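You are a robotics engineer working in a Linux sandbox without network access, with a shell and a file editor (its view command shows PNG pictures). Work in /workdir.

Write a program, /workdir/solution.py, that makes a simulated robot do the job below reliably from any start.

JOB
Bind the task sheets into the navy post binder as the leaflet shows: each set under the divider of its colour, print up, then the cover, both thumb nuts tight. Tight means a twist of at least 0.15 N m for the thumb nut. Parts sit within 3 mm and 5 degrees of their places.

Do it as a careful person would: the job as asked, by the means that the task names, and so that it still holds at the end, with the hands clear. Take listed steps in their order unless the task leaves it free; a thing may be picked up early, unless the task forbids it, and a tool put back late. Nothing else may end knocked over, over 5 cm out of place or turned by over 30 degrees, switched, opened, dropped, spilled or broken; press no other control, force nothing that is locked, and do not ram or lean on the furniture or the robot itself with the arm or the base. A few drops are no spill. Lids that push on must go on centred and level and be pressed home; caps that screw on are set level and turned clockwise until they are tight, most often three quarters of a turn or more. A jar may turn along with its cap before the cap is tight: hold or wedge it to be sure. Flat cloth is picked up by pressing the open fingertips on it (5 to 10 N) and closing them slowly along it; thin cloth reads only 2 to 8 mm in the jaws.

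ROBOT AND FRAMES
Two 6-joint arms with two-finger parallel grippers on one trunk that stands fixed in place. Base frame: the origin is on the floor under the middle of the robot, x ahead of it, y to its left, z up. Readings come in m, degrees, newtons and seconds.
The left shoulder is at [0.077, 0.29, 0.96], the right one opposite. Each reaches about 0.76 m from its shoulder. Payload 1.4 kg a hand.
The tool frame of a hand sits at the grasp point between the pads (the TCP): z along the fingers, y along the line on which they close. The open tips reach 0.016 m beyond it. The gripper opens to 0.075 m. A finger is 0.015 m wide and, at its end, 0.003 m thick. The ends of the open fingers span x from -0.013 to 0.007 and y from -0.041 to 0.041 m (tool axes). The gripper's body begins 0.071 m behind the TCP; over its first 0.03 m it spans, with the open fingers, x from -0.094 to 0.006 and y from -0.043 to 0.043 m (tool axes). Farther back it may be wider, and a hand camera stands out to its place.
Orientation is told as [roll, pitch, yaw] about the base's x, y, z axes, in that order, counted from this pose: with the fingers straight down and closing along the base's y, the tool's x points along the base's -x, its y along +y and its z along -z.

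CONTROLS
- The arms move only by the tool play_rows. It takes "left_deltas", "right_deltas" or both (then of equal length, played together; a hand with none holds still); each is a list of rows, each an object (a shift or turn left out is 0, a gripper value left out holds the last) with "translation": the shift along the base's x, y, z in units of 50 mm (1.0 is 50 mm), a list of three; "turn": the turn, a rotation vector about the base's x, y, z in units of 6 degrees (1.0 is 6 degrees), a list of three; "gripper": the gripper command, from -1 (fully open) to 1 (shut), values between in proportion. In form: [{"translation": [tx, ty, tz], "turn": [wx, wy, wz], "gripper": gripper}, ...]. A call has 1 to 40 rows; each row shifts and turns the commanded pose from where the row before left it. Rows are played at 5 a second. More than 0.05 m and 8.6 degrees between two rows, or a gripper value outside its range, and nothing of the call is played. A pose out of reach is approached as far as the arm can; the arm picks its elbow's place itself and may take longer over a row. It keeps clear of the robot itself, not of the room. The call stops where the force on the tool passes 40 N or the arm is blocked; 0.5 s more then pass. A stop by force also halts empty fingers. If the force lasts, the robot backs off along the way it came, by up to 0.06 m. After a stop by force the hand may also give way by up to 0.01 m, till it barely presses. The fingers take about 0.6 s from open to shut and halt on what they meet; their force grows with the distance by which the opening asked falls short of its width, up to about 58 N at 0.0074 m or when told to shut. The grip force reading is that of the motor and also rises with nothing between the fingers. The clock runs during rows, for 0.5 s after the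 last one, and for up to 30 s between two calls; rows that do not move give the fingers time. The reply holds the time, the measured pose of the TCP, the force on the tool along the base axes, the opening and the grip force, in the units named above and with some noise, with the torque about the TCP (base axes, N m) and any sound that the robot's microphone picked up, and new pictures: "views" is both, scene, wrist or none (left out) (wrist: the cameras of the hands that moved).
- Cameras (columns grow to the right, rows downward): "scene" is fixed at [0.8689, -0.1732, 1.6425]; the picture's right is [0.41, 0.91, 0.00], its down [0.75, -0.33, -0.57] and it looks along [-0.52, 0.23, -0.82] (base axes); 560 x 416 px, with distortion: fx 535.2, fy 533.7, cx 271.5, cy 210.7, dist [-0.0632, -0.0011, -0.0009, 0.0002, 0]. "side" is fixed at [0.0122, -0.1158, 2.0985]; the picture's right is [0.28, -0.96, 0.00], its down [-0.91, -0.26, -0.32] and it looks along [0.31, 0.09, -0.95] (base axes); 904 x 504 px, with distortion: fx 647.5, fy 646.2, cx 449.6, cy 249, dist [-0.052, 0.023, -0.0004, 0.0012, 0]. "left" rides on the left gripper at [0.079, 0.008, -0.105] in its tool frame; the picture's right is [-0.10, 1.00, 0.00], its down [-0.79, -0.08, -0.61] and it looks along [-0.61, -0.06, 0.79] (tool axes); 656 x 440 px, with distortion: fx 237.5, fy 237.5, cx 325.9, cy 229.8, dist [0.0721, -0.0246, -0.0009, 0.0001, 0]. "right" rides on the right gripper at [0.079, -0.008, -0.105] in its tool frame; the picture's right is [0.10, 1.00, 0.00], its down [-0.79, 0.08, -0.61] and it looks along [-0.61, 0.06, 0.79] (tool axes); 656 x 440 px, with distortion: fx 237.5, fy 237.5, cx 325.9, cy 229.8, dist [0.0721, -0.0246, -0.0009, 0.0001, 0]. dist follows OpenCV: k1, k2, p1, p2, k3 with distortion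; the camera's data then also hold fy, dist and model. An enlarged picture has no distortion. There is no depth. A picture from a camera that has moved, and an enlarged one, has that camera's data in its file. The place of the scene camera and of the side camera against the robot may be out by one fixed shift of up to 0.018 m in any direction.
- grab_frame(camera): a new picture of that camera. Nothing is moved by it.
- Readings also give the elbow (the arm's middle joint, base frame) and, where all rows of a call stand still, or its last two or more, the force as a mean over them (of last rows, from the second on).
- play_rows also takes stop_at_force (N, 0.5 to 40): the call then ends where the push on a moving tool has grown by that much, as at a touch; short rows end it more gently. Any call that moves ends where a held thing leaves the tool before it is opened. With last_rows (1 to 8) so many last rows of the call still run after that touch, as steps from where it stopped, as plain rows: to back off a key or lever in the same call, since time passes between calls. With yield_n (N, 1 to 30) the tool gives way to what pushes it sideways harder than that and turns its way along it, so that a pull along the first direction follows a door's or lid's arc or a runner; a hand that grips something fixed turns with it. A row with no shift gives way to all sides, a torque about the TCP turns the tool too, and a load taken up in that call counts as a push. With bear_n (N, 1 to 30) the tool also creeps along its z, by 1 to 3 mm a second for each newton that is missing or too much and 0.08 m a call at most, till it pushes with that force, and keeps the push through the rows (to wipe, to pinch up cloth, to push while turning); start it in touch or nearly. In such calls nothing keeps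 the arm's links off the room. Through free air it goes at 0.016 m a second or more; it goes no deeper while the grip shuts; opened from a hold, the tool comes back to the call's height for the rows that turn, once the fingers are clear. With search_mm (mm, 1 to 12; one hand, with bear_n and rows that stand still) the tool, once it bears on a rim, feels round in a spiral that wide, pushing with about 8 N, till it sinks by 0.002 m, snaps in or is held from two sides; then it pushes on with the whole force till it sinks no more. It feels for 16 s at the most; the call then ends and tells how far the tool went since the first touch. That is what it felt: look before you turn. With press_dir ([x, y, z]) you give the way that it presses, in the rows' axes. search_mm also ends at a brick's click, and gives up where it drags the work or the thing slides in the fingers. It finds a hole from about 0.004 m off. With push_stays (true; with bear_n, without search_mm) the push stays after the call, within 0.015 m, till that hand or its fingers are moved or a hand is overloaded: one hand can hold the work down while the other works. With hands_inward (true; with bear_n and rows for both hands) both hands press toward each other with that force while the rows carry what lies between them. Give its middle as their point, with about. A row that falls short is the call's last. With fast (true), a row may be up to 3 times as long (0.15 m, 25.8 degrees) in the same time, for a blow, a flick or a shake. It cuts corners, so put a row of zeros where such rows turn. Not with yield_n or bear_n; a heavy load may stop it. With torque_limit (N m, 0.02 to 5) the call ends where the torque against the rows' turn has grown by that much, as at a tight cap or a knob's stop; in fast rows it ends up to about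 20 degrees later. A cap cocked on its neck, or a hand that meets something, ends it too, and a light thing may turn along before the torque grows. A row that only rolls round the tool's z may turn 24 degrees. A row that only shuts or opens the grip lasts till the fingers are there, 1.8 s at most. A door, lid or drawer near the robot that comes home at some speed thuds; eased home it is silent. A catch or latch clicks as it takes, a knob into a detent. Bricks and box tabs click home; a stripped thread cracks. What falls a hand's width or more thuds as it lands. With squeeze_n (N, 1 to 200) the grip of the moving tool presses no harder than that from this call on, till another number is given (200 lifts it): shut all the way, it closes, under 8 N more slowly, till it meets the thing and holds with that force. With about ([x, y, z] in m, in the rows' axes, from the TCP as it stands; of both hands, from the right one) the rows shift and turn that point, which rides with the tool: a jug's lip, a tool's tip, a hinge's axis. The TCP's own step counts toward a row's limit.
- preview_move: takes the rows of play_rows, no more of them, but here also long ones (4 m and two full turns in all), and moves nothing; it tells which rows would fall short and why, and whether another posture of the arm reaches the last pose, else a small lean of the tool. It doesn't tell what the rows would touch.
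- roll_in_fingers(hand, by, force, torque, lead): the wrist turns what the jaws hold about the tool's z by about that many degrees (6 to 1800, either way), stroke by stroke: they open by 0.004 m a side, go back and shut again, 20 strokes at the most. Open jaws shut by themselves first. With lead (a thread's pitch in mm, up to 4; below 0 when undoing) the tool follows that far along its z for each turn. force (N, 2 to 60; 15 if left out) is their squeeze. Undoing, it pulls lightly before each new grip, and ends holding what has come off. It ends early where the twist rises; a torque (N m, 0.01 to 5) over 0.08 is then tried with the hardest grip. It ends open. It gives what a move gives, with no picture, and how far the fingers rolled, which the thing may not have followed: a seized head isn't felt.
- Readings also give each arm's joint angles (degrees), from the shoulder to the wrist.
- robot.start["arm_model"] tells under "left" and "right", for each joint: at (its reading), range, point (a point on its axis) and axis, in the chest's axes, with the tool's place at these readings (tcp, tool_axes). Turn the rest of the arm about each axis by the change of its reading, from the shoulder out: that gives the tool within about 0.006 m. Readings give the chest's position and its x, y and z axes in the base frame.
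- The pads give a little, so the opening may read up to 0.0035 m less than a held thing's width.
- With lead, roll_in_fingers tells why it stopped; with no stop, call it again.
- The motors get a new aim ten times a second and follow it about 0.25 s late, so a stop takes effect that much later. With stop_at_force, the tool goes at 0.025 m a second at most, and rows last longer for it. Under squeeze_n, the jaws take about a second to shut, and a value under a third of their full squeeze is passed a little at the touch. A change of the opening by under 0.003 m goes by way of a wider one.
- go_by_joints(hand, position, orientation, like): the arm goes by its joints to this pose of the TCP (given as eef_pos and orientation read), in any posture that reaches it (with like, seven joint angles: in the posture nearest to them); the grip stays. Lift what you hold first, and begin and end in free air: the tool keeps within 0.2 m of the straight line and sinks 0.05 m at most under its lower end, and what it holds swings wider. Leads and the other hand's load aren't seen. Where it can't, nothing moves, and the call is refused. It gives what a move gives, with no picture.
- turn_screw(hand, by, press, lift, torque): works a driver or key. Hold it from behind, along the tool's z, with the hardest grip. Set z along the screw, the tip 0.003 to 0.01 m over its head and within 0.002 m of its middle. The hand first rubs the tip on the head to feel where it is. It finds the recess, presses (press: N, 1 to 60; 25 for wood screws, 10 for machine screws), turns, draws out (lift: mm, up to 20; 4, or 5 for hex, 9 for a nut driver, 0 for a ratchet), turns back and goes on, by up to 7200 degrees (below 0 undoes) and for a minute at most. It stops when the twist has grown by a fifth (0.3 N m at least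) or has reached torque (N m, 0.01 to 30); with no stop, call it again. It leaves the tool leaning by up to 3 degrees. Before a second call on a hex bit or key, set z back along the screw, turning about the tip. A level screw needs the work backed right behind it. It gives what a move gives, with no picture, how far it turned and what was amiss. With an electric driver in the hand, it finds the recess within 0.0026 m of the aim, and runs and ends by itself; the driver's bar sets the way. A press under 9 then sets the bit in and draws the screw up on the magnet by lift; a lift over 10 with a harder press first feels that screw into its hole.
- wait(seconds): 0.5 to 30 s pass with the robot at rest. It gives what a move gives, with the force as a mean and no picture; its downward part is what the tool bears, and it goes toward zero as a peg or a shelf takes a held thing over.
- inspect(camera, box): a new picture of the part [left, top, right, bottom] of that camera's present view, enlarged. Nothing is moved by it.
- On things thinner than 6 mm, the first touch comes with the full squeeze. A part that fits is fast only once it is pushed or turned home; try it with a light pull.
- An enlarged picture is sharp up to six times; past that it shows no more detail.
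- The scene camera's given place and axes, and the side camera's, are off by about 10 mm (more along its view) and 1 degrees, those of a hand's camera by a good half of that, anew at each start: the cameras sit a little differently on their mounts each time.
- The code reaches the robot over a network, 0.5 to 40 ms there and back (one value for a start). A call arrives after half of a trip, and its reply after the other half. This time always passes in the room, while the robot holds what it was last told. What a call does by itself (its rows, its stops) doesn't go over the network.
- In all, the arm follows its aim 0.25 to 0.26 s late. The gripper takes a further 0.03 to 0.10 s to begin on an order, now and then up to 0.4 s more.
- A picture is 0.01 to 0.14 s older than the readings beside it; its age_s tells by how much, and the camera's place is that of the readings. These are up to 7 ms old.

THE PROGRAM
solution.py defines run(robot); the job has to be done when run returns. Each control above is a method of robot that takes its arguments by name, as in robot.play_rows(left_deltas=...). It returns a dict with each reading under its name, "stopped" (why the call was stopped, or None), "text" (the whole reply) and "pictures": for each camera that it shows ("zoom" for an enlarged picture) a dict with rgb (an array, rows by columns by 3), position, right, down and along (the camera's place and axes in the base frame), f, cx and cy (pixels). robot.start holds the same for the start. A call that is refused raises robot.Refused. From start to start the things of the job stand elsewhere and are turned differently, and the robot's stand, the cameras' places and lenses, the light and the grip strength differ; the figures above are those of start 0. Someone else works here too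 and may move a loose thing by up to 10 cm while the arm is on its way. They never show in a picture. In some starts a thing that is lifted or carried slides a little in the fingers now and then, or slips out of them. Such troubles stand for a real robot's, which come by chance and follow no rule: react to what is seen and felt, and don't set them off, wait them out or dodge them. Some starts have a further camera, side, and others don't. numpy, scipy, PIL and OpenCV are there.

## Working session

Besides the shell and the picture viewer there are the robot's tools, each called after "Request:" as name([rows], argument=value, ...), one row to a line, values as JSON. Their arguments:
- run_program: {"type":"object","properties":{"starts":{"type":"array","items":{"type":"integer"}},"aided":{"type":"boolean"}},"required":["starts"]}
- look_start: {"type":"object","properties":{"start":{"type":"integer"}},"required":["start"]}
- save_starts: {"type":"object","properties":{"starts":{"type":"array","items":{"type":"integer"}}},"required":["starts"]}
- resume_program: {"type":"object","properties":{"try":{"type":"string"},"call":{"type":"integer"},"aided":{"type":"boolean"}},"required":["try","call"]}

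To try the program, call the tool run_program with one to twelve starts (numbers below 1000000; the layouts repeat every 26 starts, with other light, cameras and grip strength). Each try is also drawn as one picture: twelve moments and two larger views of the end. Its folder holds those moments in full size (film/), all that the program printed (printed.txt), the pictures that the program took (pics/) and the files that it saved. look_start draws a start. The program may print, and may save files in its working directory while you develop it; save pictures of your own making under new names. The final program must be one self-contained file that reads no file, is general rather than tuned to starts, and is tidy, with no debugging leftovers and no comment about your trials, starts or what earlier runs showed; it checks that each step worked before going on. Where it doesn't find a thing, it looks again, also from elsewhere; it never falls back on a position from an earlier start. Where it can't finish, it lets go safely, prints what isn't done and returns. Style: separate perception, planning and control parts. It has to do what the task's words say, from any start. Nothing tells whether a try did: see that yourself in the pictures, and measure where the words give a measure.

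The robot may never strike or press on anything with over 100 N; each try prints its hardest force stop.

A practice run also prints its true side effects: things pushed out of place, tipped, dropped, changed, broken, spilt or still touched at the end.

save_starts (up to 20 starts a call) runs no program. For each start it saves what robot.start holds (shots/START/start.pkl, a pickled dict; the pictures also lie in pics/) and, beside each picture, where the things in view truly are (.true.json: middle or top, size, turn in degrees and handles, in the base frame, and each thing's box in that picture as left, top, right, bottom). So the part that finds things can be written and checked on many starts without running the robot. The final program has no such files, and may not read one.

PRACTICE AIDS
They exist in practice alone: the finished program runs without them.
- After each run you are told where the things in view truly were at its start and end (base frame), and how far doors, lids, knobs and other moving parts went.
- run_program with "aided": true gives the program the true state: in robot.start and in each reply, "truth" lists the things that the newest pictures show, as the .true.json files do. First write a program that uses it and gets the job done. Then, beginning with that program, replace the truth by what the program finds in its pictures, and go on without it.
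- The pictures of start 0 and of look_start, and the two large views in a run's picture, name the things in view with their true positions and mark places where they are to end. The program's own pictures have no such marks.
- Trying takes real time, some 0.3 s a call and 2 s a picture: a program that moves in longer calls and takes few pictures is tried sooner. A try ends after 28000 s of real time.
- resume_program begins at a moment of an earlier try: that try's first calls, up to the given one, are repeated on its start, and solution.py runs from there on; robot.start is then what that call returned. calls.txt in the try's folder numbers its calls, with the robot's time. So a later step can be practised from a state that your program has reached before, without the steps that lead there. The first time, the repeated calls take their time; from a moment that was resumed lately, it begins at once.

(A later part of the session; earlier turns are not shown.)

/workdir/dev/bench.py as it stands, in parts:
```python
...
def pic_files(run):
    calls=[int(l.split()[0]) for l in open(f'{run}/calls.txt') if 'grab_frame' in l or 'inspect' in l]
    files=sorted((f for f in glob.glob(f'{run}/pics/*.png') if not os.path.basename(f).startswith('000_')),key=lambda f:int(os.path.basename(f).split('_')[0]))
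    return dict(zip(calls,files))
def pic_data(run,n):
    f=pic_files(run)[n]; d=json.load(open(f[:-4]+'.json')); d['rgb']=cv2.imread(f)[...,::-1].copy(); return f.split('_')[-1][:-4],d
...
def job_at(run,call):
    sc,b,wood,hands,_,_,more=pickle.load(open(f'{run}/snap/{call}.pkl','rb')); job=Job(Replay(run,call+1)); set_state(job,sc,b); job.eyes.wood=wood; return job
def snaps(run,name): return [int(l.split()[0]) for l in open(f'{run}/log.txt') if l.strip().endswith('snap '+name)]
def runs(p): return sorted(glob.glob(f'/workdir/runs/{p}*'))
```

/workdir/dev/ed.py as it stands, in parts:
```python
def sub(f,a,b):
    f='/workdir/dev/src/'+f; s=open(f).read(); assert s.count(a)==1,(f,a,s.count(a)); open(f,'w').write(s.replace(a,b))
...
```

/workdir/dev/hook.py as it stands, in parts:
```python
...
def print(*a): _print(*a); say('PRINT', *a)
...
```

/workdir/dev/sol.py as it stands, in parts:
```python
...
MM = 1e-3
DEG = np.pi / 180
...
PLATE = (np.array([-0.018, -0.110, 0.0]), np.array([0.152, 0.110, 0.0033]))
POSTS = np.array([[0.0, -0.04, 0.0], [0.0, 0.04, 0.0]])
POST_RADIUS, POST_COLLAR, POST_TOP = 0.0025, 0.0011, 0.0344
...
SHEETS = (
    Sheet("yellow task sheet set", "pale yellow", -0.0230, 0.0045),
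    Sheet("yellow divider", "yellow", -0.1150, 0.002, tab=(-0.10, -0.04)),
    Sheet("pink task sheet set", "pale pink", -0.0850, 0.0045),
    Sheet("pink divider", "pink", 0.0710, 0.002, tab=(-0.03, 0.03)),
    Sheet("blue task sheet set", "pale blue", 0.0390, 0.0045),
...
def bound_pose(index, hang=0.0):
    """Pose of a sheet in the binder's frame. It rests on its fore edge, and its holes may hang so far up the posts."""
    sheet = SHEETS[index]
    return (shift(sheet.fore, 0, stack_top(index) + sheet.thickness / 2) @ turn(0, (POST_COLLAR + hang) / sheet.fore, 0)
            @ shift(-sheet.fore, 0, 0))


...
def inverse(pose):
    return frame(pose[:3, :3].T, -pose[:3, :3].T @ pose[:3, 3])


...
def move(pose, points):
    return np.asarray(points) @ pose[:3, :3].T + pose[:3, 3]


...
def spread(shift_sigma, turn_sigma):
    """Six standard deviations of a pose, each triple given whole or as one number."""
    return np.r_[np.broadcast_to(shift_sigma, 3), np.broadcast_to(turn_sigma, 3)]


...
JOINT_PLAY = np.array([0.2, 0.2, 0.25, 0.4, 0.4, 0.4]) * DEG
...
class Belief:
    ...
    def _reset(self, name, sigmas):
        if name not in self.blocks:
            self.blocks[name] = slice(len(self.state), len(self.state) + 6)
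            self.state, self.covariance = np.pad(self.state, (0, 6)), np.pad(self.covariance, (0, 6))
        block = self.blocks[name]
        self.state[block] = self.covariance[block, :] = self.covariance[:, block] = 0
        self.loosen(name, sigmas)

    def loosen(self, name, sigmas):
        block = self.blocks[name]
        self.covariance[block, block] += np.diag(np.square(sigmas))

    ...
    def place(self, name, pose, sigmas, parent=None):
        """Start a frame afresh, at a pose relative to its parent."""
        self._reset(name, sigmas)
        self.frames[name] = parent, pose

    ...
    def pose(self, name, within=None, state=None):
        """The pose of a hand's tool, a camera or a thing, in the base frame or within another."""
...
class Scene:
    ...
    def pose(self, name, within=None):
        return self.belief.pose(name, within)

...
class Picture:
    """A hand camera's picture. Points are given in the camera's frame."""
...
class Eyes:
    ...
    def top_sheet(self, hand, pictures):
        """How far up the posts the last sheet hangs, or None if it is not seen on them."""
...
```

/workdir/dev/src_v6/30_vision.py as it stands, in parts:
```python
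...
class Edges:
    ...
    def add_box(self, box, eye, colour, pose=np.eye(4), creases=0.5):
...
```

View /workdir/out/a.jpg

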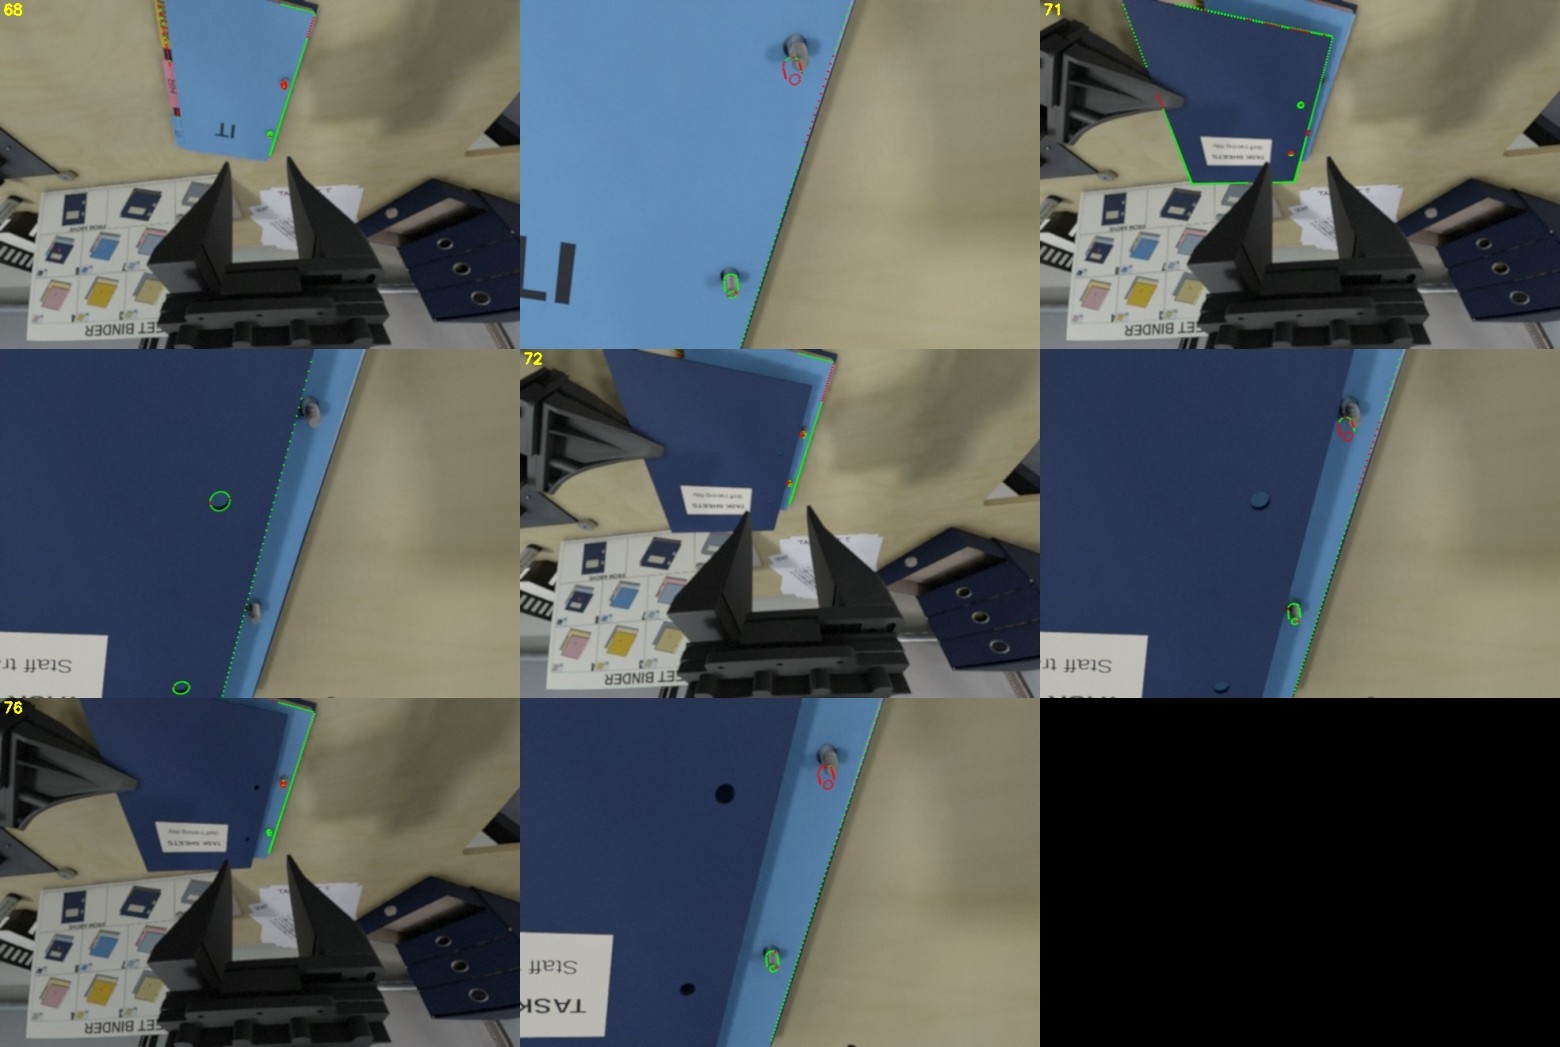

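```bash
cd /workdir/dev; export OMP_NUM_THREADS=1 OPENBLAS_NUM_THREADS=1; python3 m.py 032_start138 57 60 61 63; cat src/30_vision.py
```

```text
# =============================================================================================
# Perception
# =============================================================================================

# Tints as (log red/green, log blue/green) against the desk's wood, with their tolerance.
TINTS = {
    "wood": (0.0, 0.0, 0.11),
    "grey": (-0.08, 0.29, 0.13),
    "steel": (-0.06, 0.25, 0.13),
    "navy": (-0.31, 0.73, 0.22),
    "blue": (-0.58, 0.53, 0.22),
    "pale blue": (-0.20, 0.42, 0.17),
    "pink": (0.58, 0.43, 0.22),
    "pale pink": (0.14, 0.36, 0.16),
    "yellow": (0.22, -0.85, 0.35),
    "pale yellow": (-0.04, -0.13, 0.15),
}


class Picture:
    """A hand camera's picture. Points are given in the camera's frame."""

    def __init__(self, data, wood=(0.0, 0.0)):
        self.focal = np.array([data["f"], data.get("fy", data["f"])])
        self.centre = np.array([data["cx"], data["cy"]])
        self.distortion = np.array(data.get("dist", np.zeros(5)), float)
        self.size = np.array(data["rgb"].shape[1::-1])
        self.rgb = data["rgb"].astype(np.float32)
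        self.wood = np.array(wood, np.float32)

    def project(self, points):
        flat = points[..., :2] / np.maximum(points[..., 2:], 1e-3)
        if self.distortion.any():
            k1, k2, p1, p2, _ = self.distortion
            x, y = flat[..., 0], flat[..., 1]
            r2 = np.minimum(x * x + y * y, 3.2)
            scale = 1 + k1 * r2 + k2 * r2 * r2
            flat = np.stack([x * scale + 2 * p1 * x * y + p2 * (r2 + 2 * x * x),
                             y * scale + p1 * (r2 + 2 * y * y) + 2 * p2 * x * y], -1)
        return flat * self.focal + self.centre

    def rays(self, pixels):
        matrix = np.array([[self.focal[0], 0, self.centre[0]], [0, self.focal[1], self.centre[1]], [0, 0, 1]])
        flat = cv2.undistortPoints(pixels[:, None].astype(float), matrix, self.distortion)[:, 0]
        return unit(np.c_[flat, np.ones(len(flat))])

    def contains(self, pixels, border=3):
        return ((pixels >= border) & (pixels <= self.size - 1 - border)).all(-1)

    def colours(self, pixels):
        flat = pixels.reshape(-1, 2).astype(np.float32)
        padded = np.pad(flat, ((0, -len(flat) % 1024), (0, 0))).reshape(-1, 1024, 2)
        values = cv2.remap(self.rgb, padded, None, cv2.INTER_LINEAR, borderMode=cv2.BORDER_REPLICATE)
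        return values.reshape(-1, 3)[:len(flat)].reshape(pixels.shape[:-1] + (3,))

    def tint(self, colours):
        logs = np.log(colours + 6)
        return logs[..., ::2] - logs[..., 1:2] - self.wood

    def likeness(self, colours, tint):
        """From 0 to 1: how well colours match a tint (two numbers and a tolerance)."""
        tint = np.asarray(tint, np.float32)
        return np.exp(-0.5 * np.square(self.tint(colours) - tint[..., :2]).sum(-1) / tint[..., 2] ** 2)


class Edges:
    """Points on a thing's visible edges, with what is needed to find them in a picture."""

    def __init__(self):
        self.runs = []

    def add(self, points, tangents, outward, colour=None, weight=1.0):
        """One edge. With a colour, that colour is expected inside of it and not outside."""
        count = len(points)
        tint = TINTS[colour] if colour else (0, 0, 1e3)
        self.runs.append([points] + [np.broadcast_to(v, (count, 3)) for v in (tangents, outward, tint)]
                         + [np.full(count, weight), np.full(count, len(self.runs))])
        return self

    def add_line(self, start, end, outward, colour=None, weight=1.0, spacing=2.5 * MM):
        count = int(np.linalg.norm(end - start) / spacing)
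        if count >= 2:
            self.add(start + np.outer((np.arange(count) + 0.5) / count, end - start), unit(end - start),
                     outward, colour, weight)

    def add_box(self, box, eye, colour, pose=np.eye(4), creases=0.5):
        low, high = box
        local_eye = move(inverse(pose), eye)
        for axis in range(3):
            a, b = (axis + 1) % 3, (axis + 2) % 3
            for side_a, side_b in itertools.product((0, 1), repeat=2):
                start = low.copy()
                start[a], start[b] = box[side_a][a], box[side_b][b]
                end = start.copy()
                end[axis] = high[axis]
                normals = np.eye(3)[[a, b]] * np.array([[2 * side_a - 1], [2 * side_b - 1]])
                facing = normals @ (local_eye - start) > 0
                outward = pose[:3, :3] @ normals.sum(0)
                if facing.sum() == 1:
                    self.add_line(move(pose, start), move(pose, end), outward, colour)
                elif facing.all() and creases:
                    self.add_line(move(pose, start), move(pose, end), outward, None, creases)
        return self

    def add_circle(self, centre, radius, colour=None, hole=False, weight=1.0, count=32, keep=None):
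        angles = np.arange(count) * 2 * np.pi / count
        radial = np.c_[np.cos(angles), np.sin(angles), np.zeros(count)]
        radial = radial if keep is None else radial[keep(radial)]
        return self.add(centre + radius * radial, np.cross([0, 0, 1], radial), -radial if hole else radial,
                        colour, weight)

    def add_cylinder(self, axis, radius, foot, top, eye, weight=1.0, count=8):
        """The two flanks of an upright cylinder and the near half of its foot."""
        near = unit((eye - axis) * [1, 1, 0])
        angle = np.arccos(min(1.0, radius / np.linalg.norm((eye - axis)[:2])))
        for side in (-angle, angle):
            outward = move(turn(0, 0, side), near)
            heights = np.outer(foot + (top - foot) * (np.arange(count) + 0.5) / count, [0, 0, 1])
            self.add(axis + radius * outward + heights, np.array([0.0, 0.0, 1.0]), outward, None, weight)
        return self.add_circle(axis + [0, 0, foot], radius, weight=weight, count=3 * count,
                               keep=lambda radial: radial @ near > np.cos(angle) + 0.2)

    def arrays(self):
        return [np.concatenate(column) for column in zip(*self.runs)]


@dataclass
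class Screen:
    """What may hide things from a camera, in the camera's frame."""
    boxes: list      # (pose, (low, high))
    centres: np.ndarray = ()
    radii: np.ndarray = ()

    def free_range(self, rays, own_boxes=()):
        """How far the camera sees along each of some unit vectors."""
        ranges = np.full(len(rays), np.inf)
        for pose, (low, high) in list(self.boxes) + list(own_boxes):
            eye, way = inverse(pose)[:3, 3], rays @ pose[:3, :3]
            way = np.where(np.abs(way) < 1e-9, 1e-9, way)
            first, last = (low - eye) / way, (high - eye) / way
            enter, leave = np.minimum(first, last).max(1), np.maximum(first, last).min(1)
            ranges = np.where((enter < leave) & (leave > 0), np.minimum(ranges, enter), ranges)
        if len(self.radii):
            along = rays @ self.centres.T
            inside = self.radii ** 2 - np.square(self.centres).sum(1) + along ** 2
            half = np.sqrt(np.maximum(inside, 0))
            ranges = np.minimum(ranges, np.where((inside > 0) & (along + half > 0), along - half, np.inf).min(1))
        return ranges

    def hides(self, points, own_boxes=()):
        return self.free_range(unit(points), own_boxes) < np.linalg.norm(points, axis=1)


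class Probe:
    """The colours across each visible edge point of a thing at a guessed pose, in one picture."""

    def __init__(self, picture, shape, pose, screen, reach):
        edges, boxes = shape(inverse(pose)[:3, 3])
        points, tangents, outward, tints, weights, runs = edges.arrays()
        seen = move(pose, points)
        across = unit(np.cross(seen, tangents @ pose[:3, :3].T))
        across *= np.sign((across * (outward @ pose[:3, :3].T)).sum(1))[:, None]
        pixels = picture.project(seen)
        keep = (seen[:, 2] > 0.02) & picture.contains(pixels, 5)
        beside = seen + 0.4 * MM * across - 0.6 * MM * unit(seen)
        keep[keep] = ~screen.hides(beside[keep], [(pose @ at, box) for at, box in boxes])
        points, pixels, self.runs = points[keep], pixels[keep], runs[keep]
        self.points, self.pixels, self.weights = points, pixels, weights[keep]
        self.count = len(points)
        if not self.count:
            return
        along = unit(picture.project(move(pose, points + 1e-4 * tangents[keep])) - pixels)
        normals = along[:, ::-1] * [1, -1]
        normals *= np.sign((normals * (picture.project((seen + 1e-4 * across)[keep]) - pixels)).sum(1))[:, None]
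        self.normals = normals
        self.jacobian = np.stack([((picture.project(move(pose @ to_pose(step), points)) - pixels) * normals).sum(1)
                                  for step in 1e-5 * np.eye(6)], 1) / 1e-5
        self.reach = reach
        offsets = np.arange(-reach - 3, reach + 4)
        line = pixels[:, None] + offsets[:, None] * normals[:, None]
        colours = np.mean([picture.colours(line + s * along[:, None]) for s in (-1.2, 0, 1.2)], 0)
        slope = gaussian_filter1d(colours, 0.9, axis=1, order=1)
        self.slope = np.linalg.norm(slope, axis=2)[:, 3:-3]
        contrast = np.linalg.norm(slope / (gaussian_filter1d(colours, 2.0, axis=1) + 25), axis=2)[:, 3:-3]
        like = picture.likeness(gaussian_filter1d(colours, 0.7, axis=1), tints[keep][:, None])
        fitting = np.where(tints[keep][:, 2:] > 1, 0.6,
                           0.2 + 0.4 * like[:, 1:-5] + 0.4 * np.clip(2 * (like[:, 1:-5] - like[:, 5:-1]), -0.4, 1))
        peak = self.slope >= np.maximum(np.roll(self.slope, 1, 1), np.roll(self.slope, -1, 1))
        peak &= picture.contains(line[:, 3:-3], 1)
        peak[:, [0, -1]] = False
        self.peaks = peak * fitting * contrast ** 2 / (contrast ** 2 + 0.06 ** 2)

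    def nearest(self, expected, window):
        """For each point the best edge near the expected offset: its offset and its strength."""
        offsets = np.arange(-self.reach, self.reach + 1)
        best = (self.peaks * np.exp(-0.5 * ((offsets - expected[:, None]) / window) ** 2)).argmax(1)
        best, rows = np.clip(best, 1, 2 * self.reach - 1), np.arange(self.count)
        before, at, after = (self.slope[rows, best + i] for i in (-1, 0, 1))
        fraction = np.clip(0.5 * (after - before) / np.maximum(2 * at - before - after, 1e-6), -0.5, 0.5)
        return offsets[best] + fraction, self.peaks[rows, best]


@dataclass
class Fit:
    pose: np.ndarray
    information: np.ndarray
    share: float = 0.0      # of the edge points in view that lie on an edge in the picture
    count: int = 0
    strength: float = 0.0   # the same share, with faint edges counting less


def search_edges(probes, covariance, rng):
    """The pose step that puts the most edge points on edges: an annealed random search."""
    root = np.linalg.cholesky(covariance + 1e-14 * np.eye(6))
    chosen = [rng.permutation(probe.count)[:500 // len(probes)] for probe in probes]
    slopes = np.vstack([probe.jacobian[rows] for probe, rows in zip(probes, chosen)]) @ root
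    peaks = np.vstack([probe.peaks[rows] * probe.weights[rows, None] for probe, rows in zip(probes, chosen)])
    reach, rows = probes[0].reach, np.arange(len(peaks))
    typical = np.sqrt(np.square(slopes).sum(1).mean())
    swarm, blur = rng.normal(size=(2500, 6)), max(1.0, typical / 2.5)
    for _ in range(9):
        offsets = np.arange(-reach, reach + 1)
        bell = np.exp(-0.5 * ((offsets[:, None] - offsets) / blur) ** 2)
        field = np.pad((peaks[:, :, None] * bell).max(1), ((0, 0), (1, 1)))
        at = np.clip(np.rint(swarm @ slopes.T).astype(int) + reach + 1, 0, 2 * reach + 2)
        score = field[rows, at].mean(1) - 0.0015 * np.square(swarm).sum(1)
        elite = swarm[np.argsort(-score)[:60]]
        pairs = rng.integers(0, len(elite), (3, 900))
        swarm = np.vstack([elite, elite[pairs[0] // 2] + 0.55 * (elite[pairs[1]] - elite[pairs[2]])])
        blur = max(0.9, blur * 0.75)
    return root @ elite[0]


def fit_shape(pictures, shape, guess, covariance, screen):
    """The pose of a shape in a camera's frame, from pictures taken at one place."""
    rng = np.random.default_rng(0)
    pose, prior = guess, np.linalg.inv(covariance + 1e-14 * np.eye(6))

    def probe_all(reach):
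        return [p for p in (Probe(picture, shape, pose, screen, reach) for picture in pictures) if p.count >= 6]

    for scale in (1.0, 0.15):
        probes = probe_all(4)
        if not probes:
            return Fit(guess, np.zeros((6, 6)))
        widest = max(np.sqrt(np.percentile(((p.jacobian @ covariance) * p.jacobian).sum(1), 85)) for p in probes)
        if scale * widest > 0.7:
            probes = probe_all(int(np.clip(2.5 * scale * widest + 3, 5, 60)))
            pose = pose @ to_pose(search_edges(probes, covariance * scale ** 2, rng))
    for window in (2.0, 1.2):
        probes = probe_all(6)
        if not probes:
            return Fit(guess, np.zeros((6, 6)))
        jacobian, step = np.vstack([p.jacobian for p in probes]), np.zeros(6)
        weights = np.concatenate([p.weights * np.minimum(1, 14 / np.bincount(p.runs)[p.runs]) for p in probes])
        for _ in range(5):
            found, strength = map(np.concatenate, zip(*(p.nearest(p.jacobian @ step, window) for p in probes)))
            miss = found - jacobian @ step
            trust = weights * np.minimum(1, strength / 0.3) / (1 + (miss / (0.5 * window)) ** 2) ** 2 / 0.45 ** 2
            information = jacobian.T @ (jacobian * trust[:, None])
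            step = np.linalg.solve(information + prior,
                                   jacobian.T @ (trust * found) - prior @ to_step(inverse(guess) @ pose))
        pose = pose @ to_pose(step)
    hit = (np.abs(found - jacobian @ step) < 1.2) & (strength > 0.06)
    weights = np.concatenate([p.weights for p in probes])
    return Fit(pose, information, np.average(hit, weights=weights), len(hit),
               np.average(hit * np.minimum(1, strength / 0.35), weights=weights))


# Corners of a finger's outline, in the tool's frame with the gripper shut.
FINGER = np.array([[4.6, 0, 16], [-8.5, 0, 16], [6.2, 1.9, 14.5], [6.9, 6.3, -13.3], [7.4, 23.7, -56.2],
                   [-45.1, 1.1, -31]]) * MM


def finger_shape(opening):
    def shape(_):
        edges = Edges()
        for side in (-1, 1):
            points = (FINGER + [0, opening / 2, 0]) * [1, side, 1]
            for a, b, outward, spacing in ((2, 3, (0, side, 0), 2), (3, 4, (0, side, 0), 2), (0, 2, (1, 0, 1), 0.8),
                                           (0, 1, (0, 0, 1), 1.5), (1, 5, (-1, 0, 0), 3)):
                edges.add_line(points[a], points[b], np.array(outward, float), spacing=spacing * MM)
        return edges, []
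    return shape


def binder_shape(count, plate=True, posts=True):
    """The binder with so many sheets in it: the plate's outline and the tips of the posts."""
    def shape(eye):
        edges = Edges().add_box(PLATE, eye, "navy", creases=0) if plate else Edges()
        for post in POSTS if posts else ():
            edges.add_cylinder(post, POST_RADIUS, THREAD_FOOT, POST_TOP - 2 * MM, eye, weight=2)
            edges.add_circle(post + [0, 0, POST_TOP], TIP_RADIUS, count=12)
        boxes = [(bound_pose(i), box) for i in range(count) for box in SHEETS[i].boxes]
        return edges, boxes
    return shape


def sheet_shape(sheet, creases=0.5, holes=1.0):
    """A sheet, with the weights of its edges' near rims and of its holes."""
    def shape(eye):
        edges = hole_shape(sheet, weight=holes)(eye)[0]
        for box in sheet.boxes:
            edges.add_box(box, eye, sheet.colour, creases=creases)
        return edges, [(np.eye(4), box) for box in sheet.boxes]
    return shape


def outline_shape(sheet):
    """A sheet's body about its middle, the same whichever way round it lies."""
    box = move(inverse(sheet.middle), sheet.body)
    return lambda eye: (Edges().add_box(box, eye, sheet.colour, creases=1), [(np.eye(4), box)])


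def hole_shape(sheet, holes=POSTS, weight=1.0):
    def shape(eye):
        edges = Edges()
        for hole in holes:
            edges.add_circle(hole + [0, 0, np.sign(eye[2]) * sheet.thickness / 2], HOLE_RADIUS, hole=True, weight=weight)
        return edges, []
    return shape


def bound_shape(index, hang=0.0):
    """The top sheet in the binder. Its near edges are left out, as they merge with those of the sheets below."""
    sheet, binder = SHEETS[index], inverse(bound_pose(index, hang))
    top = sheet.thickness / 2

    def shape(eye):
        edges = Edges()
        for box in sheet.boxes:
            rim = corners(box)[[1, 5, 7, 3]]
            for start, end in zip(rim, np.roll(rim, -1, 0)):
                outward = np.cross(unit(end - start), [0, 0, 1])
                if (eye - start) @ outward < 0:
                    edges.add_line(start, end, outward + [0, 0, 1], sheet.colour)
        for post in POSTS:
            edges.add_circle(post + [0, 0, top], HOLE_RADIUS, sheet.colour, hole=True, weight=2)
        if sheet is SHEETS[-1]:
            edges.add_box(PLATE, eye, "navy", binder, creases=0)
        return edges, [(np.eye(4), box) for box in sheet.boxes] + [(binder, POST_BOX + post) for post in POSTS]
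    return shape


def nut_shape(eye):
    top, waist = NUT_HEIGHT / 2, NUT_HEIGHT / 2 - NUT_WHEEL
    near, far = (top, waist) if eye[2] > 0 else (waist, top)
    edges = Edges().add_circle(np.array([0, 0, near]), NUT_FACE, "steel", weight=2, count=48)
    edges.add_circle(np.array([0, 0, np.sign(eye[2]) * top]), NUT_BORE, hole=True, weight=2, count=24)
    if eye[2] <= 0:
        edges.add_circle(np.array([0, 0, -top]), NUT_HUB, count=24)
    return edges.add_cylinder(np.zeros(3), NUT_FACE, far, near, eye, weight=0.6), []


def sorter_shape(sheets):
    def shape(eye):
        edges = Edges().add_box(SORTER_BASE, eye, "grey", creases=0)
        boxes = [(sheet.in_sorter, box) for sheet in sheets for box in sheet.boxes]
        for sheet in sheets:
            for box in sheet.boxes:
                edges.add_box(box, eye, sheet.colour, sheet.in_sorter)
        return edges, boxes + [(np.eye(4), SORTER_WALLS), (np.eye(4), SORTER_BASE)]
    return shape
```

View /workdir/out/a.jpg

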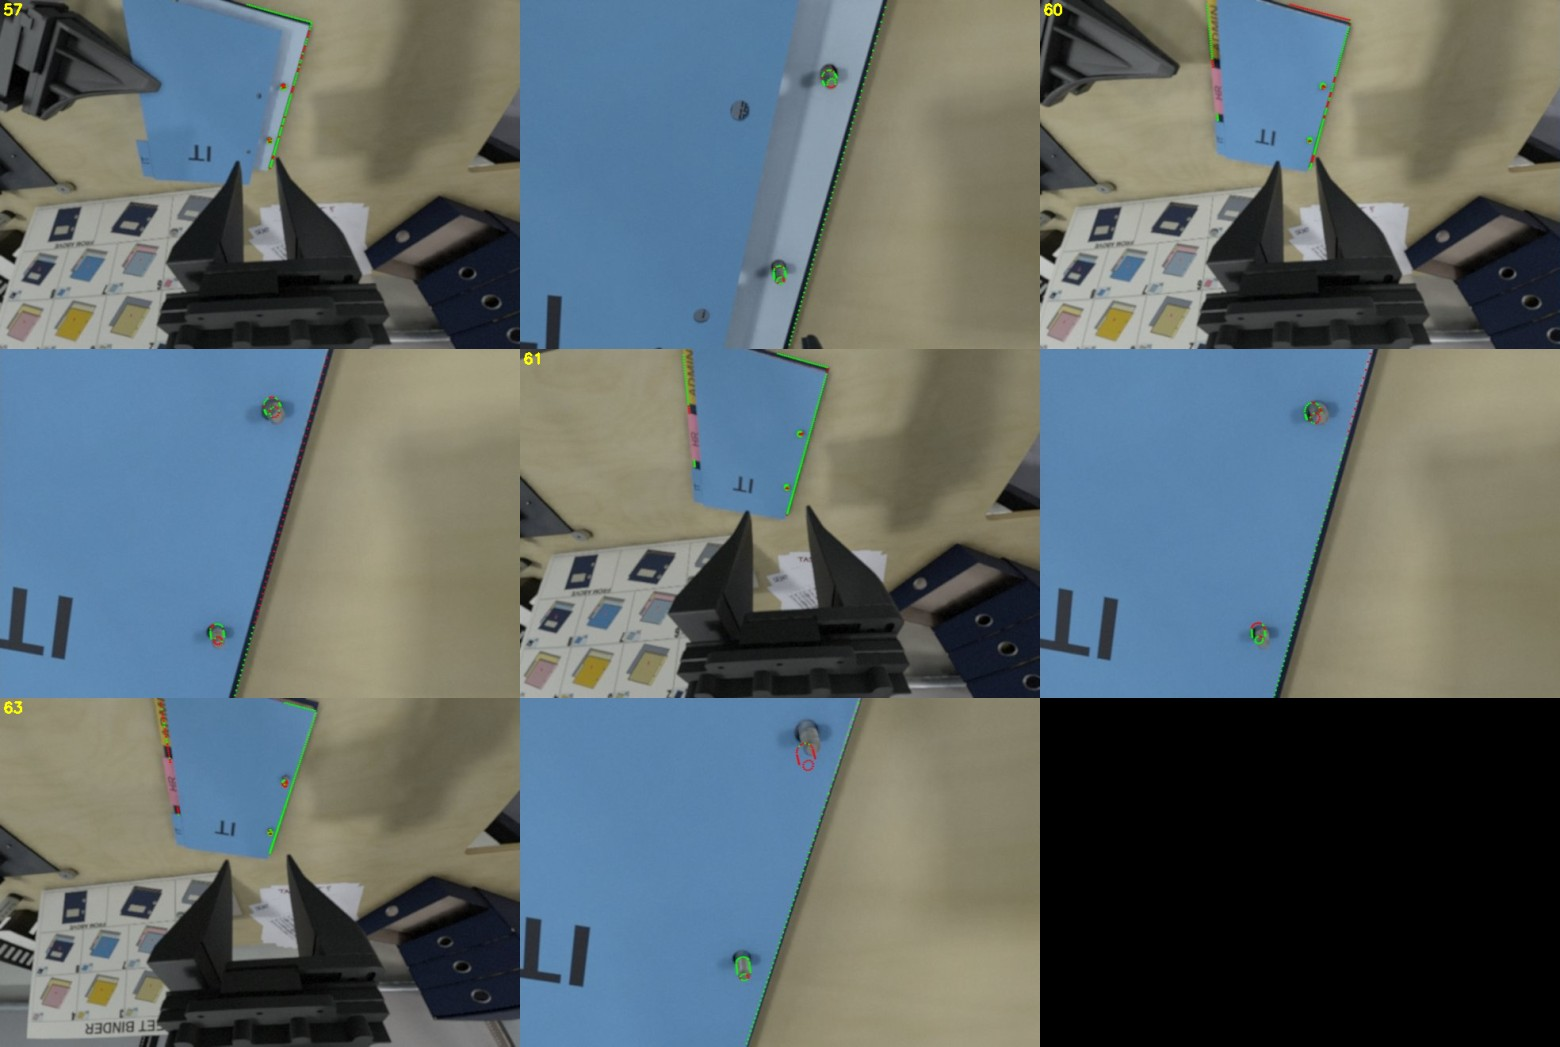

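```bash
cd /workdir/dev; cat src/20_est.py; cat t15.py
```

```text
# =============================================================================================
# Estimation
# =============================================================================================

ON_DESK = spread((0.0, 0.0, 0.2 * MM), (0.1 * DEG, 0.1 * DEG, 0.0))
IN_SLOT = spread((0.5 * MM, 1 * MM, 1 * MM), (0.1 * DEG, 0.7 * DEG, 0.1 * DEG))
ON_POSTS = spread((0.7 * MM, 0.7 * MM, 0.3 * MM), (0.15 * DEG, 0.15 * DEG, 0.5 * DEG))
MOUNT_ERROR = spread((3.7 * MM, 3.7 * MM, 7 * MM), 0.4 * DEG)
STAND_ERROR = spread(12 * MM, 0.8 * DEG)
JOINT_OFFSET = np.array([1.3, 1.0, 1.2, 2.2, 2.2, 2.2]) * DEG
JOINT_PLAY = np.array([0.2, 0.2, 0.25, 0.4, 0.4, 0.4]) * DEG


def lying(shift_sigma, yaw_sigma):
    """Standard deviations of the pose of a thing that lies on the desk."""
    return ON_DESK + spread((shift_sigma, shift_sigma, 0), (0, 0, yaw_sigma))


class Belief:
    """Where the hands, their cameras and the things truly are: one Kalman filter.

    Each arm has fixed joint offsets and a play that changes as it moves. Cameras and things are
    frames that hang on a hand, on another thing or on the base, each with six unknowns.
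    """

    def __init__(self, start):
        self.arms = {hand: Arm(start, hand) for hand in HANDS}
        self.joints, self.sag, self.opening, self.blocks, self.frames = {}, {}, {}, {}, {}
        self.state, self.covariance = np.zeros(0), np.zeros((0, 0))
        for hand in HANDS:
            self._reset(f"{hand} offset", JOINT_OFFSET)
            self._reset(f"{hand} play", JOINT_PLAY)
        for camera, seen in start["pictures"].items():
            pose = frame(Rotation.from_matrix(np.c_[seen["right"], seen["down"], seen["along"]]).as_matrix(),
                         seen["position"])
            if camera in HANDS:
                self.place(f"{camera} camera", inverse(read_pose(start, camera)) @ pose, MOUNT_ERROR, camera)
            else:
                self.place(f"{camera} camera", pose, STAND_ERROR)
        self.take_readings(start)

    def _reset(self, name, sigmas):
        if name not in self.blocks:
            self.blocks[name] = slice(len(self.state), len(self.state) + 6)
            self.state, self.covariance = np.pad(self.state, (0, 6)), np.pad(self.covariance, (0, 6))
        block = self.blocks[name]
        self.state[block] = self.covariance[block, :] = self.covariance[:, block] = 0
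        self.loosen(name, sigmas)

    def loosen(self, name, sigmas):
        block = self.blocks[name]
        self.covariance[block, block] += np.diag(np.square(sigmas))

    def slacken(self, name, step):
        """Let a frame be in doubt by one step, either way."""
        block = self.blocks[name]
        self.covariance[block, block] += np.outer(step, step)

    def place(self, name, pose, sigmas, parent=None):
        """Start a frame afresh, at a pose relative to its parent."""
        self._reset(name, sigmas)
        self.frames[name] = parent, pose

    def hang(self, name, parent, sigmas):
        """Make a frame ride on another parent from now on, where it stands."""
        self.place(name, self.pose(name, parent), sigmas, parent)

    def take_readings(self, reply):
        for hand, arm in self.arms.items():
            self.opening[hand] = reply[f"{hand}_opening"]
            joints = arm.solve(read_pose(reply, hand), read_joints(reply, hand))
            joints = read_joints(reply, hand) if joints is None else joints
            travel = np.abs(joints - self.joints.get(hand, joints + np.pi)).max()
            if travel < 0.08 * DEG:
                continue
            self.joints[hand], self.sag[hand] = joints, arm.sag(joints)
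            kept = np.exp(-0.02 - travel / (25 * DEG))
            block = self.blocks[f"{hand} play"]
            self.state[block] *= kept
            self.covariance[block, :] *= kept
            self.covariance[:, block] *= kept
            self.loosen(f"{hand} play", JOINT_PLAY * np.sqrt(1 - kept ** 2))

    def true_joints(self, hand, state=None):
        state = self.state if state is None else state
        return (self.joints[hand] + self.sag[hand]
                + state[self.blocks[f"{hand} offset"]] + state[self.blocks[f"{hand} play"]])

    def motor_joints(self, hand, true_joints):
        """What the motors have to read for the joints to truly stand so."""
        error = self.state[self.blocks[f"{hand} offset"]] + self.state[self.blocks[f"{hand} play"]]
        return true_joints - error - self.arms[hand].sag(true_joints - error)

    def pose(self, name, within=None, state=None):
        """The pose of a hand's tool, a camera or a thing, in the base frame or within another."""
        state = self.state if state is None else state
        if name in self.arms:
            pose = self.arms[name].forward(self.true_joints(name, state))
        else:
            parent, pose = self.frames[name]
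            pose = pose @ to_pose(state[self.blocks[name]])
            if parent:
                pose = self.pose(parent, None, state) @ pose
        return inverse(self.pose(within, None, state)) @ pose if within else pose

    def _lineage(self, name):
        if name in self.arms:
            return {f"{name} offset", f"{name} play"}
        return {name} | self._lineage(self.frames[name][0]) if name else set()

    def _jacobian(self, name, within, state):
        back = inverse(self.pose(name, within, state))
        jacobian = np.zeros((6, len(state)))
        for block in self._lineage(name) ^ self._lineage(within):
            for i in range(self.blocks[block].start, self.blocks[block].stop):
                nudged = state.copy()
                nudged[i] += 1e-5
                change = back @ self.pose(name, within, nudged)
                jacobian[:, i] = np.r_[change[:3, 3], change[2, 1], change[0, 2], change[1, 0]] / 1e-5
        return jacobian

    def doubt(self, name, within=None):
        """Covariance of pose(name, within), in the axes of the named frame."""
        jacobian = self._jacobian(name, within, self.state)
        return jacobian @ self.covariance @ jacobian.T

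    def observe(self, name, within, pose, information):
        """Take in a measured relative pose, with its information matrix."""
        floor = np.diag(spread(0.1 * MM, 0.04 * DEG) ** 2)
        information = information @ np.linalg.inv(np.eye(6) + floor @ information)
        values, vectors = np.linalg.eigh((information + information.T) / 2)
        root = np.sqrt(np.maximum(values, 0))[:, None] * vectors.T
        state = self.state
        for _ in range(3):
            jacobian = root @ self._jacobian(name, within, state)
            miss = root @ to_step(inverse(self.pose(name, within, state)) @ pose) + jacobian @ (state - self.state)
            gain = self.covariance @ jacobian.T @ np.linalg.inv(jacobian @ self.covariance @ jacobian.T + np.eye(6))
            state = self.state + gain @ miss
        self.state = state
        self.covariance -= gain @ jacobian @ self.covariance
        self.covariance = (self.covariance + self.covariance.T) / 2


class Scene:
    """The belief, the state of the job and the solids that follow from both."""

    def __init__(self, start):
        self.belief = Belief(start)
        self.filed = list(SHEETS)            # sheets in the sorter
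        self.fallen = []                     # sheets that have been seen lying elsewhere
        self.bound = 0                       # sheets in the binder
        self.nuts = []                       # names of the nuts found
        self.screwed = {}                    # for the index of a post, the nut that is on it
        self.held = dict.fromkeys(HANDS)     # name of what each hand carries
        self.front, self.back = 0.2, 0.5     # x of the desk's near edge and of the things at its rear
        self.clutter = 1.5                   # y up to which small things stand at the rear
        self.setbacks = 0                    # of the present step
        self.rng = np.random.default_rng(0)

    def whim(self):
        """Noise for the merit of a choice, so that a step that has failed is tried in another way."""
        return 0.25 * min(self.setbacks, 2) * self.rng.normal()

    def pose(self, name, within=None):
        return self.belief.pose(name, within)

    def knows(self, name):
        return name in self.belief.frames

    def loose_nuts(self):
        return [name for name in self.nuts if name not in self.screwed.values()]

    def support(self, point):
        """The height of the level surface under a point."""
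        for name in ("binder", "sorter"):
            if self.knows(name):
                low, high = self.boxes(name)[0]
                local = move(inverse(self.pose(name)), point)
                if ((low < local) & (local < high))[:2].all():
                    return DESK_Z + high[2]
        return DESK_Z

    def boxes(self, name):
        """The boxes that make up a thing, in its own frame."""
        if name == "sorter":
            return [SORTER_BASE, SORTER_WALLS]
        if name == "binder":
            return [(PLATE[0], np.r_[PLATE[1][:2], stack_top(self.bound)])] + [POST_BOX + post for post in POSTS]
        if name in self.nuts:
            return [NUT_BOX]
        return SHEET_NAMED[name].boxes

    def solids(self, without=()):
        """Poses and boxes of the furniture and of the things that no hand carries."""
        room = [("desk", np.eye(4), [[0.1, -1, 0], [1.5, 1.5, DESK_Z]]), ("room", np.eye(4), TRUNK),
                ("room", shift(self.back, 0, DESK_Z) @ turn(0, LEAFLET_LEAN, 0), [[0, -1, 0], [0.1, 1.5, 0.2]]),
                ("room", np.eye(4), [[self.back + 0.05, -1, 0], [1.5, 1.5, LEAFLET_TOP]]),
                ("room", np.eye(4), [[self.back, -1, 0], [1.5, self.clutter, CLUTTER_TOP]])]
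        if not self.knows("sorter"):
            room.append(("room", np.eye(4), [[0.25, -0.4, 0], [1.5, 0.3, 0.93]]))
        names = ["sorter", "binder"] + [sheet.name for sheet in self.filed + self.fallen] + self.nuts
        names = [name for name in names if self.knows(name) and name not in (*without, *self.held.values())]
        return ([(pose, np.array(box, float)) for name, pose, box in room if name not in without]
                + [(self.pose(name), box) for name in names for box in self.boxes(name)])

    def load(self, hand):
        """Balls that cover what a hand carries, in its tool's frame."""
        name = self.held[hand]
        if name is None:
            return None
        if name in self.nuts:
            return np.array([np.r_[self.pose(name, hand)[:3, 3], NUT_RADIUS]])
        return sheet_balls(self.boxes(name)[0], self.pose(name, hand))

    def balls(self, hand, camera=True, load=True):
        belief = self.belief
        return arm_balls(belief.arms[hand], belief.true_joints(hand), belief.opening[hand],
                         self.load(hand) if load else None, camera)


from bench import *
import sol
for run in runs('027')[int(sys.argv[1])::2]:
    out=[]
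    for n in (snaps(run,'bind_sheet')[1:8]+snaps(run,'fasten')[:1]):
        job=job_at(run,n); sc=job.scene
        if n not in pic_files(run) and n-1 in pic_files(run): n-=1
        try: (a,w),(b,z)=pic_data(run,n-1),pic_data(run,n)
        except KeyError: out.append('-'); continue
        if 'fasten' in open(run+'/log.txt').read() and n==snaps(run,'fasten')[0]-1: pass
        P=[Picture(w,job.eyes.wood['left']),Picture(z,job.eyes.wood['left'])]; R=[]
        def fit(*a,**k): f=Eyes.fit(job.eyes,*a,**k); R.append(f.strength); return f
        job.eyes.fit=fit
        h=job.eyes.top_sheet('left',P); out.append(f"{h*1e3:4.1f}({R[0]:.2f}/{R[1]:.2f})")
    print(run[-3:],' '.join(out))
```

```bash
cd /workdir/dev; cat > t16.py <<'EOF'
# binder + top sheet measurement from perturbed beliefs
from bench import *
import sol, copy
def cases():
    for run in runs('027')+runs('032'):
        for n in (snaps(run,'bind_sheet')[1:]+snaps(run,'fasten')[:1]):
            job=job_at(run,n); sc=job.scene
            if sc.bound<1 or any(sc.held.values()) or sc.fallen: continue
            m=n if n in pic_files(run) else n-1
            if m not in pic_files(run) or m-1 not in pic_files(run): continue
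            (a,w),(b,z)=pic_data(run,m-1),pic_data(run,m)
            if a!='left' or b!='zoom' or (run[-3:],sc.bound) in (('138',6),('135',5),('135',6),('135',7),('131',7)): continue
            yield run,n,[Picture(w,job.eyes.wood['left']),Picture(z,job.eyes.wood['left'])]
def perturb(job,mode,rng):
    b=job.belief; s=spread((2*MM,2*MM,0),(0,0,1*DEG)) if mode=='A' else spread((4*MM,4*MM,0),(0,0,3*DEG))
    b.loosen('binder',s); b.state[b.blocks['binder']]+=s*rng.normal(size=6)
    if mode=='B':
        b._reset('left play',JOINT_PLAY) if 0 else b.loosen('left play',JOINT_PLAY); b.state[b.blocks['left play']]+=JOINT_PLAY*1.2*rng.normal(size=6)
    i=job.scene.bound-1; b.place(SHEETS[i].name,bound_pose(i),spread(1*MM,1*DEG),'binder')
def old(job,P):
    e=job.eyes; see=e.posts if job.scene.bound==7 else e.binder
    return e.top_sheet('left',P) if see('left',P) else None
def new(job,P):
    e=job.eyes; see=e.posts if job.scene.bound==7 else e.binder
    if e.top_sheet('left',P) is None or not see('left',P): return None
    i=job.scene.bound-1; return (job.scene.pose(SHEETS[i].name,'binder')-bound_pose(i))[2,3]
def src(job,P): return job.eyes.stack('left',P)
if __name__=='__main__':
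    fn=globals()[sys.argv[1]]; part=int(sys.argv[2]); R={'A':[],'B':[]}
    for k,(run,n,P) in enumerate(cases()):
        if k%2!=part: continue
        for mode in 'AB':
            job=job_at(run,n); sc=job.scene; T=sc.pose('binder','left camera'); perturb(job,mode,np.random.default_rng(k)); h=fn(job,P)
            d=move(inverse(T)@sc.pose('binder','left camera'),POSTS+[0,0,POST_TOP])-POSTS-[0,0,POST_TOP]
            lat,z=np.linalg.norm(d[:,:2],axis=1).max()*1e3,np.abs(d[:,2]).max()*1e3; R[mode].append((lat,z,np.nan if h is None else h*1e3))
            if h is None or lat>1.2 or z>2.5 or abs(h)>1.8e-3: print(run[-3:],n,sc.bound,mode,f'lat {lat:.1f} z {z:.1f} hang',h if h is None else round(h*1e3,1),flush=True)
    for m,r in R.items(): r=np.array(r); print(m,len(r),'none',np.isnan(r[:,2]).sum(),'median',np.nanmedian(np.abs(r),0).round(2),'p95',np.nanpercentile(np.abs(r),95,axis=0).round(2))
EOF
export OMP_NUM_THREADS=1 OPENBLAS_NUM_THREADS=1; time (python3 t16.py old 0 > /tmp/o0 & python3 t16.py new 0 > /tmp/n0; wait); cat /tmp/o0; echo; cat /tmp/n0
```

```text
124 187 5 B lat 0.6 z 6.9 hang 6.9
124 245 7 B lat 10.7 z 3.9 hang None
128 230 6 B lat 12.6 z 3.6 hang None
129 88 1 B lat 4.7 z 3.2 hang -2.7
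129 222 5 B lat 1.0 z 5.6 hang 5.2
129 287 7 B lat 18.9 z 5.1 hang None
130 256 6 A lat 0.0 z 0.2 hang 2.5
130 256 6 B lat 0.1 z 0.8 hang 2.7
133 167 4 B lat 12.2 z 5.1 hang None
133 238 6 B lat 1.2 z 4.2 hang 2.8
134 192 5 B lat 0.8 z 7.4 hang 6.4
134 251 7 B lat 9.9 z 2.9 hang None
137 272 7 A lat 0.0 z 0.0 hang 1.9
137 272 7 B lat 1.5 z 3.0 hang -0.9
139 240 5 B lat 1.4 z 5.2 hang 5.5
139 298 7 A lat 3.4 z 0.0 hang 2.0
139 298 7 B lat 16.9 z 1.4 hang None
140 214 6 B lat 13.4 z 2.8 hang None
141 286 7 B lat 0.5 z 3.4 hang 3.7
142 226 6 B lat 0.2 z 6.0 hang 4.3
144 198 5 B lat 1.2 z 5.8 hang 5.0
145 247 6 B lat 0.9 z 5.3 hang 4.5
146 257 7 B lat 6.7 z 4.6 hang None
147 230 6 B lat 1.8 z 3.3 hang 2.7
A 76 none 0 median [0.01 0.03 0.25] p95 [0.05 0.09 0.87]
B 76 none 8 median [0.1  0.37 0.35] p95 [12.3   5.68  5.17]

124 187 5 B lat 0.5 z 6.9 hang 6.9
128 230 6 B lat 0.3 z 4.5 hang 3.9
130 256 6 A lat 0.1 z 0.4 hang 2.7
130 256 6 B lat 0.1 z 0.7 hang 3.0
132 202 5 B lat 3.1 z 4.3 hang 2.0
137 272 7 A lat 0.0 z 0.0 hang 1.9
139 298 7 A lat 0.0 z 0.0 hang 1.9
142 226 6 B lat 0.9 z 4.8 hang 4.5
144 198 5 A lat 0.1 z 0.0 hang 6.3
144 198 5 B lat 2.5 z 1.7 hang 5.2
A 76 none 0 median [0.02 0.04 0.25] p95 [0.05 0.1  1.29]
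B 76 none 0 median [0.06 0.29 0.33] p95 [0.73 2.36 3.24]
real	1m25.741s
user	2m42.025s
sys	0m1.114s
```

```bash
cd /workdir/dev; grep -n '"navy"' src/*.py; python3 - <<'EOF'
from ed import *
sub('30_vision.py','''    "navy": (-0.31, 0.73, 0.22),
''','''    "navy": (-0.31, 0.73, 0.22),
    "dark navy": (-0.31, 0.73, 0.22),     # and darker than what lies round it
''')
sub('30_vision.py','''                         + [np.full(count, weight), np.full(count, len(self.runs))])''','''                         + [np.full(count, value) for value in (colour == "dark navy", weight, len(self.runs))])''')
sub('30_vision.py','points, tangents, outward, tints, weights, runs = edges','points, tangents, outward, tints, dark, weights, runs = edges')
sub('30_vision.py','''        peak[:, [0, -1]] = False
''','''        peak &= ~dark[keep, None] | (slope.sum(2)[:, 3:-3] > 0)
        peak[:, [0, -1]] = False
''')
sub('30_vision.py','add_box(PLATE, eye, "navy", creases=0)','add_box(PLATE, eye, "dark navy", creases=0)')
sub('30_vision.py','add_box(PLATE, eye, "navy", binder, creases=0)','add_box(PLATE, eye, "dark navy", binder, creases=0)')
EOF
grep -n "arrays()" src/*.py; python3 build.py; export OMP_NUM_THREADS=1 OPENBLAS_NUM_THREADS=1; time (python3 t16.py old 0 > /tmp/o0 & python3 t16.py new 0 > /tmp/n0; wait); cat /tmp/o0; echo; cat /tmp/n0
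```

```text
src/00_head.py:104:    Sheet("navy binder cover", "navy", 0.0080, 0.003, spine=-0.018, fore=0.152, half_length=0.110),
src/30_vision.py:10:    "navy": (-0.31, 0.73, 0.22),
src/30_vision.py:290:        edges = Edges().add_box(PLATE, eye, "navy", creases=0) if plate else Edges()
src/30_vision.py:340:            edges.add_box(PLATE, eye, "navy", binder, creases=0)
src/40_search.py:100:    parts = [(back, PLATE, "navy")] + [(back @ bound_pose(i), SHEETS[i].body, SHEETS[i].colour) for i in range(count)][-1:]
src/30_vision.py:160:        points, tangents, outward, tints, dark, weights, runs = edges.arrays()
124 187 5 B lat 0.1 z 8.3 hang 4.1
124 245 7 B lat 10.7 z 3.9 hang None
126 230 6 B lat 1.0 z 3.5 hang 2.6
129 166 3 B lat 1.5 z 1.7 hang 1.0
129 222 5 B lat 1.5 z 2.5 hang 0.2
129 287 7 B lat 18.9 z 5.1 hang None
130 256 6 A lat 0.0 z 0.2 hang 2.5
130 256 6 B lat 0.1 z 0.7 hang 2.7
133 238 6 B lat 1.2 z 4.1 hang 2.7
134 251 7 B lat 9.9 z 2.9 hang None
137 272 7 A lat 0.0 z 0.0 hang 1.9
137 272 7 B lat 1.5 z 3.0 hang -0.9
139 298 7 A lat 3.4 z 0.0 hang 2.0
139 298 7 B lat 16.9 z 1.4 hang None
140 214 6 B lat 13.4 z 2.8 hang None
141 224 5 B lat 1.3 z 4.7 hang 3.2
141 286 7 B lat 0.5 z 3.4 hang 3.7
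144 198 5 B lat 1.2 z 5.7 hang 4.9
146 257 7 B lat 6.7 z 4.6 hang None
147 230 6 B lat 1.7 z 3.4 hang 2.9
A 76 none 0 median [0.01 0.03 0.25] p95 [0.08 0.09 0.86]
B 76 none 6 median [0.09 0.32 0.26] p95 [10.09  4.64  3.04]

130 256 6 A lat 0.1 z 0.4 hang 2.7
130 256 6 B lat 0.1 z 0.6 hang 3.0
132 202 5 B lat 3.1 z 4.3 hang 2.0
137 272 7 A lat 0.0 z 0.0 hang 1.9
139 298 7 A lat 0.0 z 0.0 hang 1.9
144 198 5 A lat 0.1 z 0.0 hang 6.3
144 198 5 B lat 0.9 z 1.1 hang 6.7
A 76 none 0 median [0.02 0.04 0.25] p95 [0.06 0.1  1.29]
B 76 none 0 median [0.05 0.23 0.29] p95 [0.58 1.11 1.35]
real	1m4.104s
user	2m2.884s
sys	0m0.832s
```

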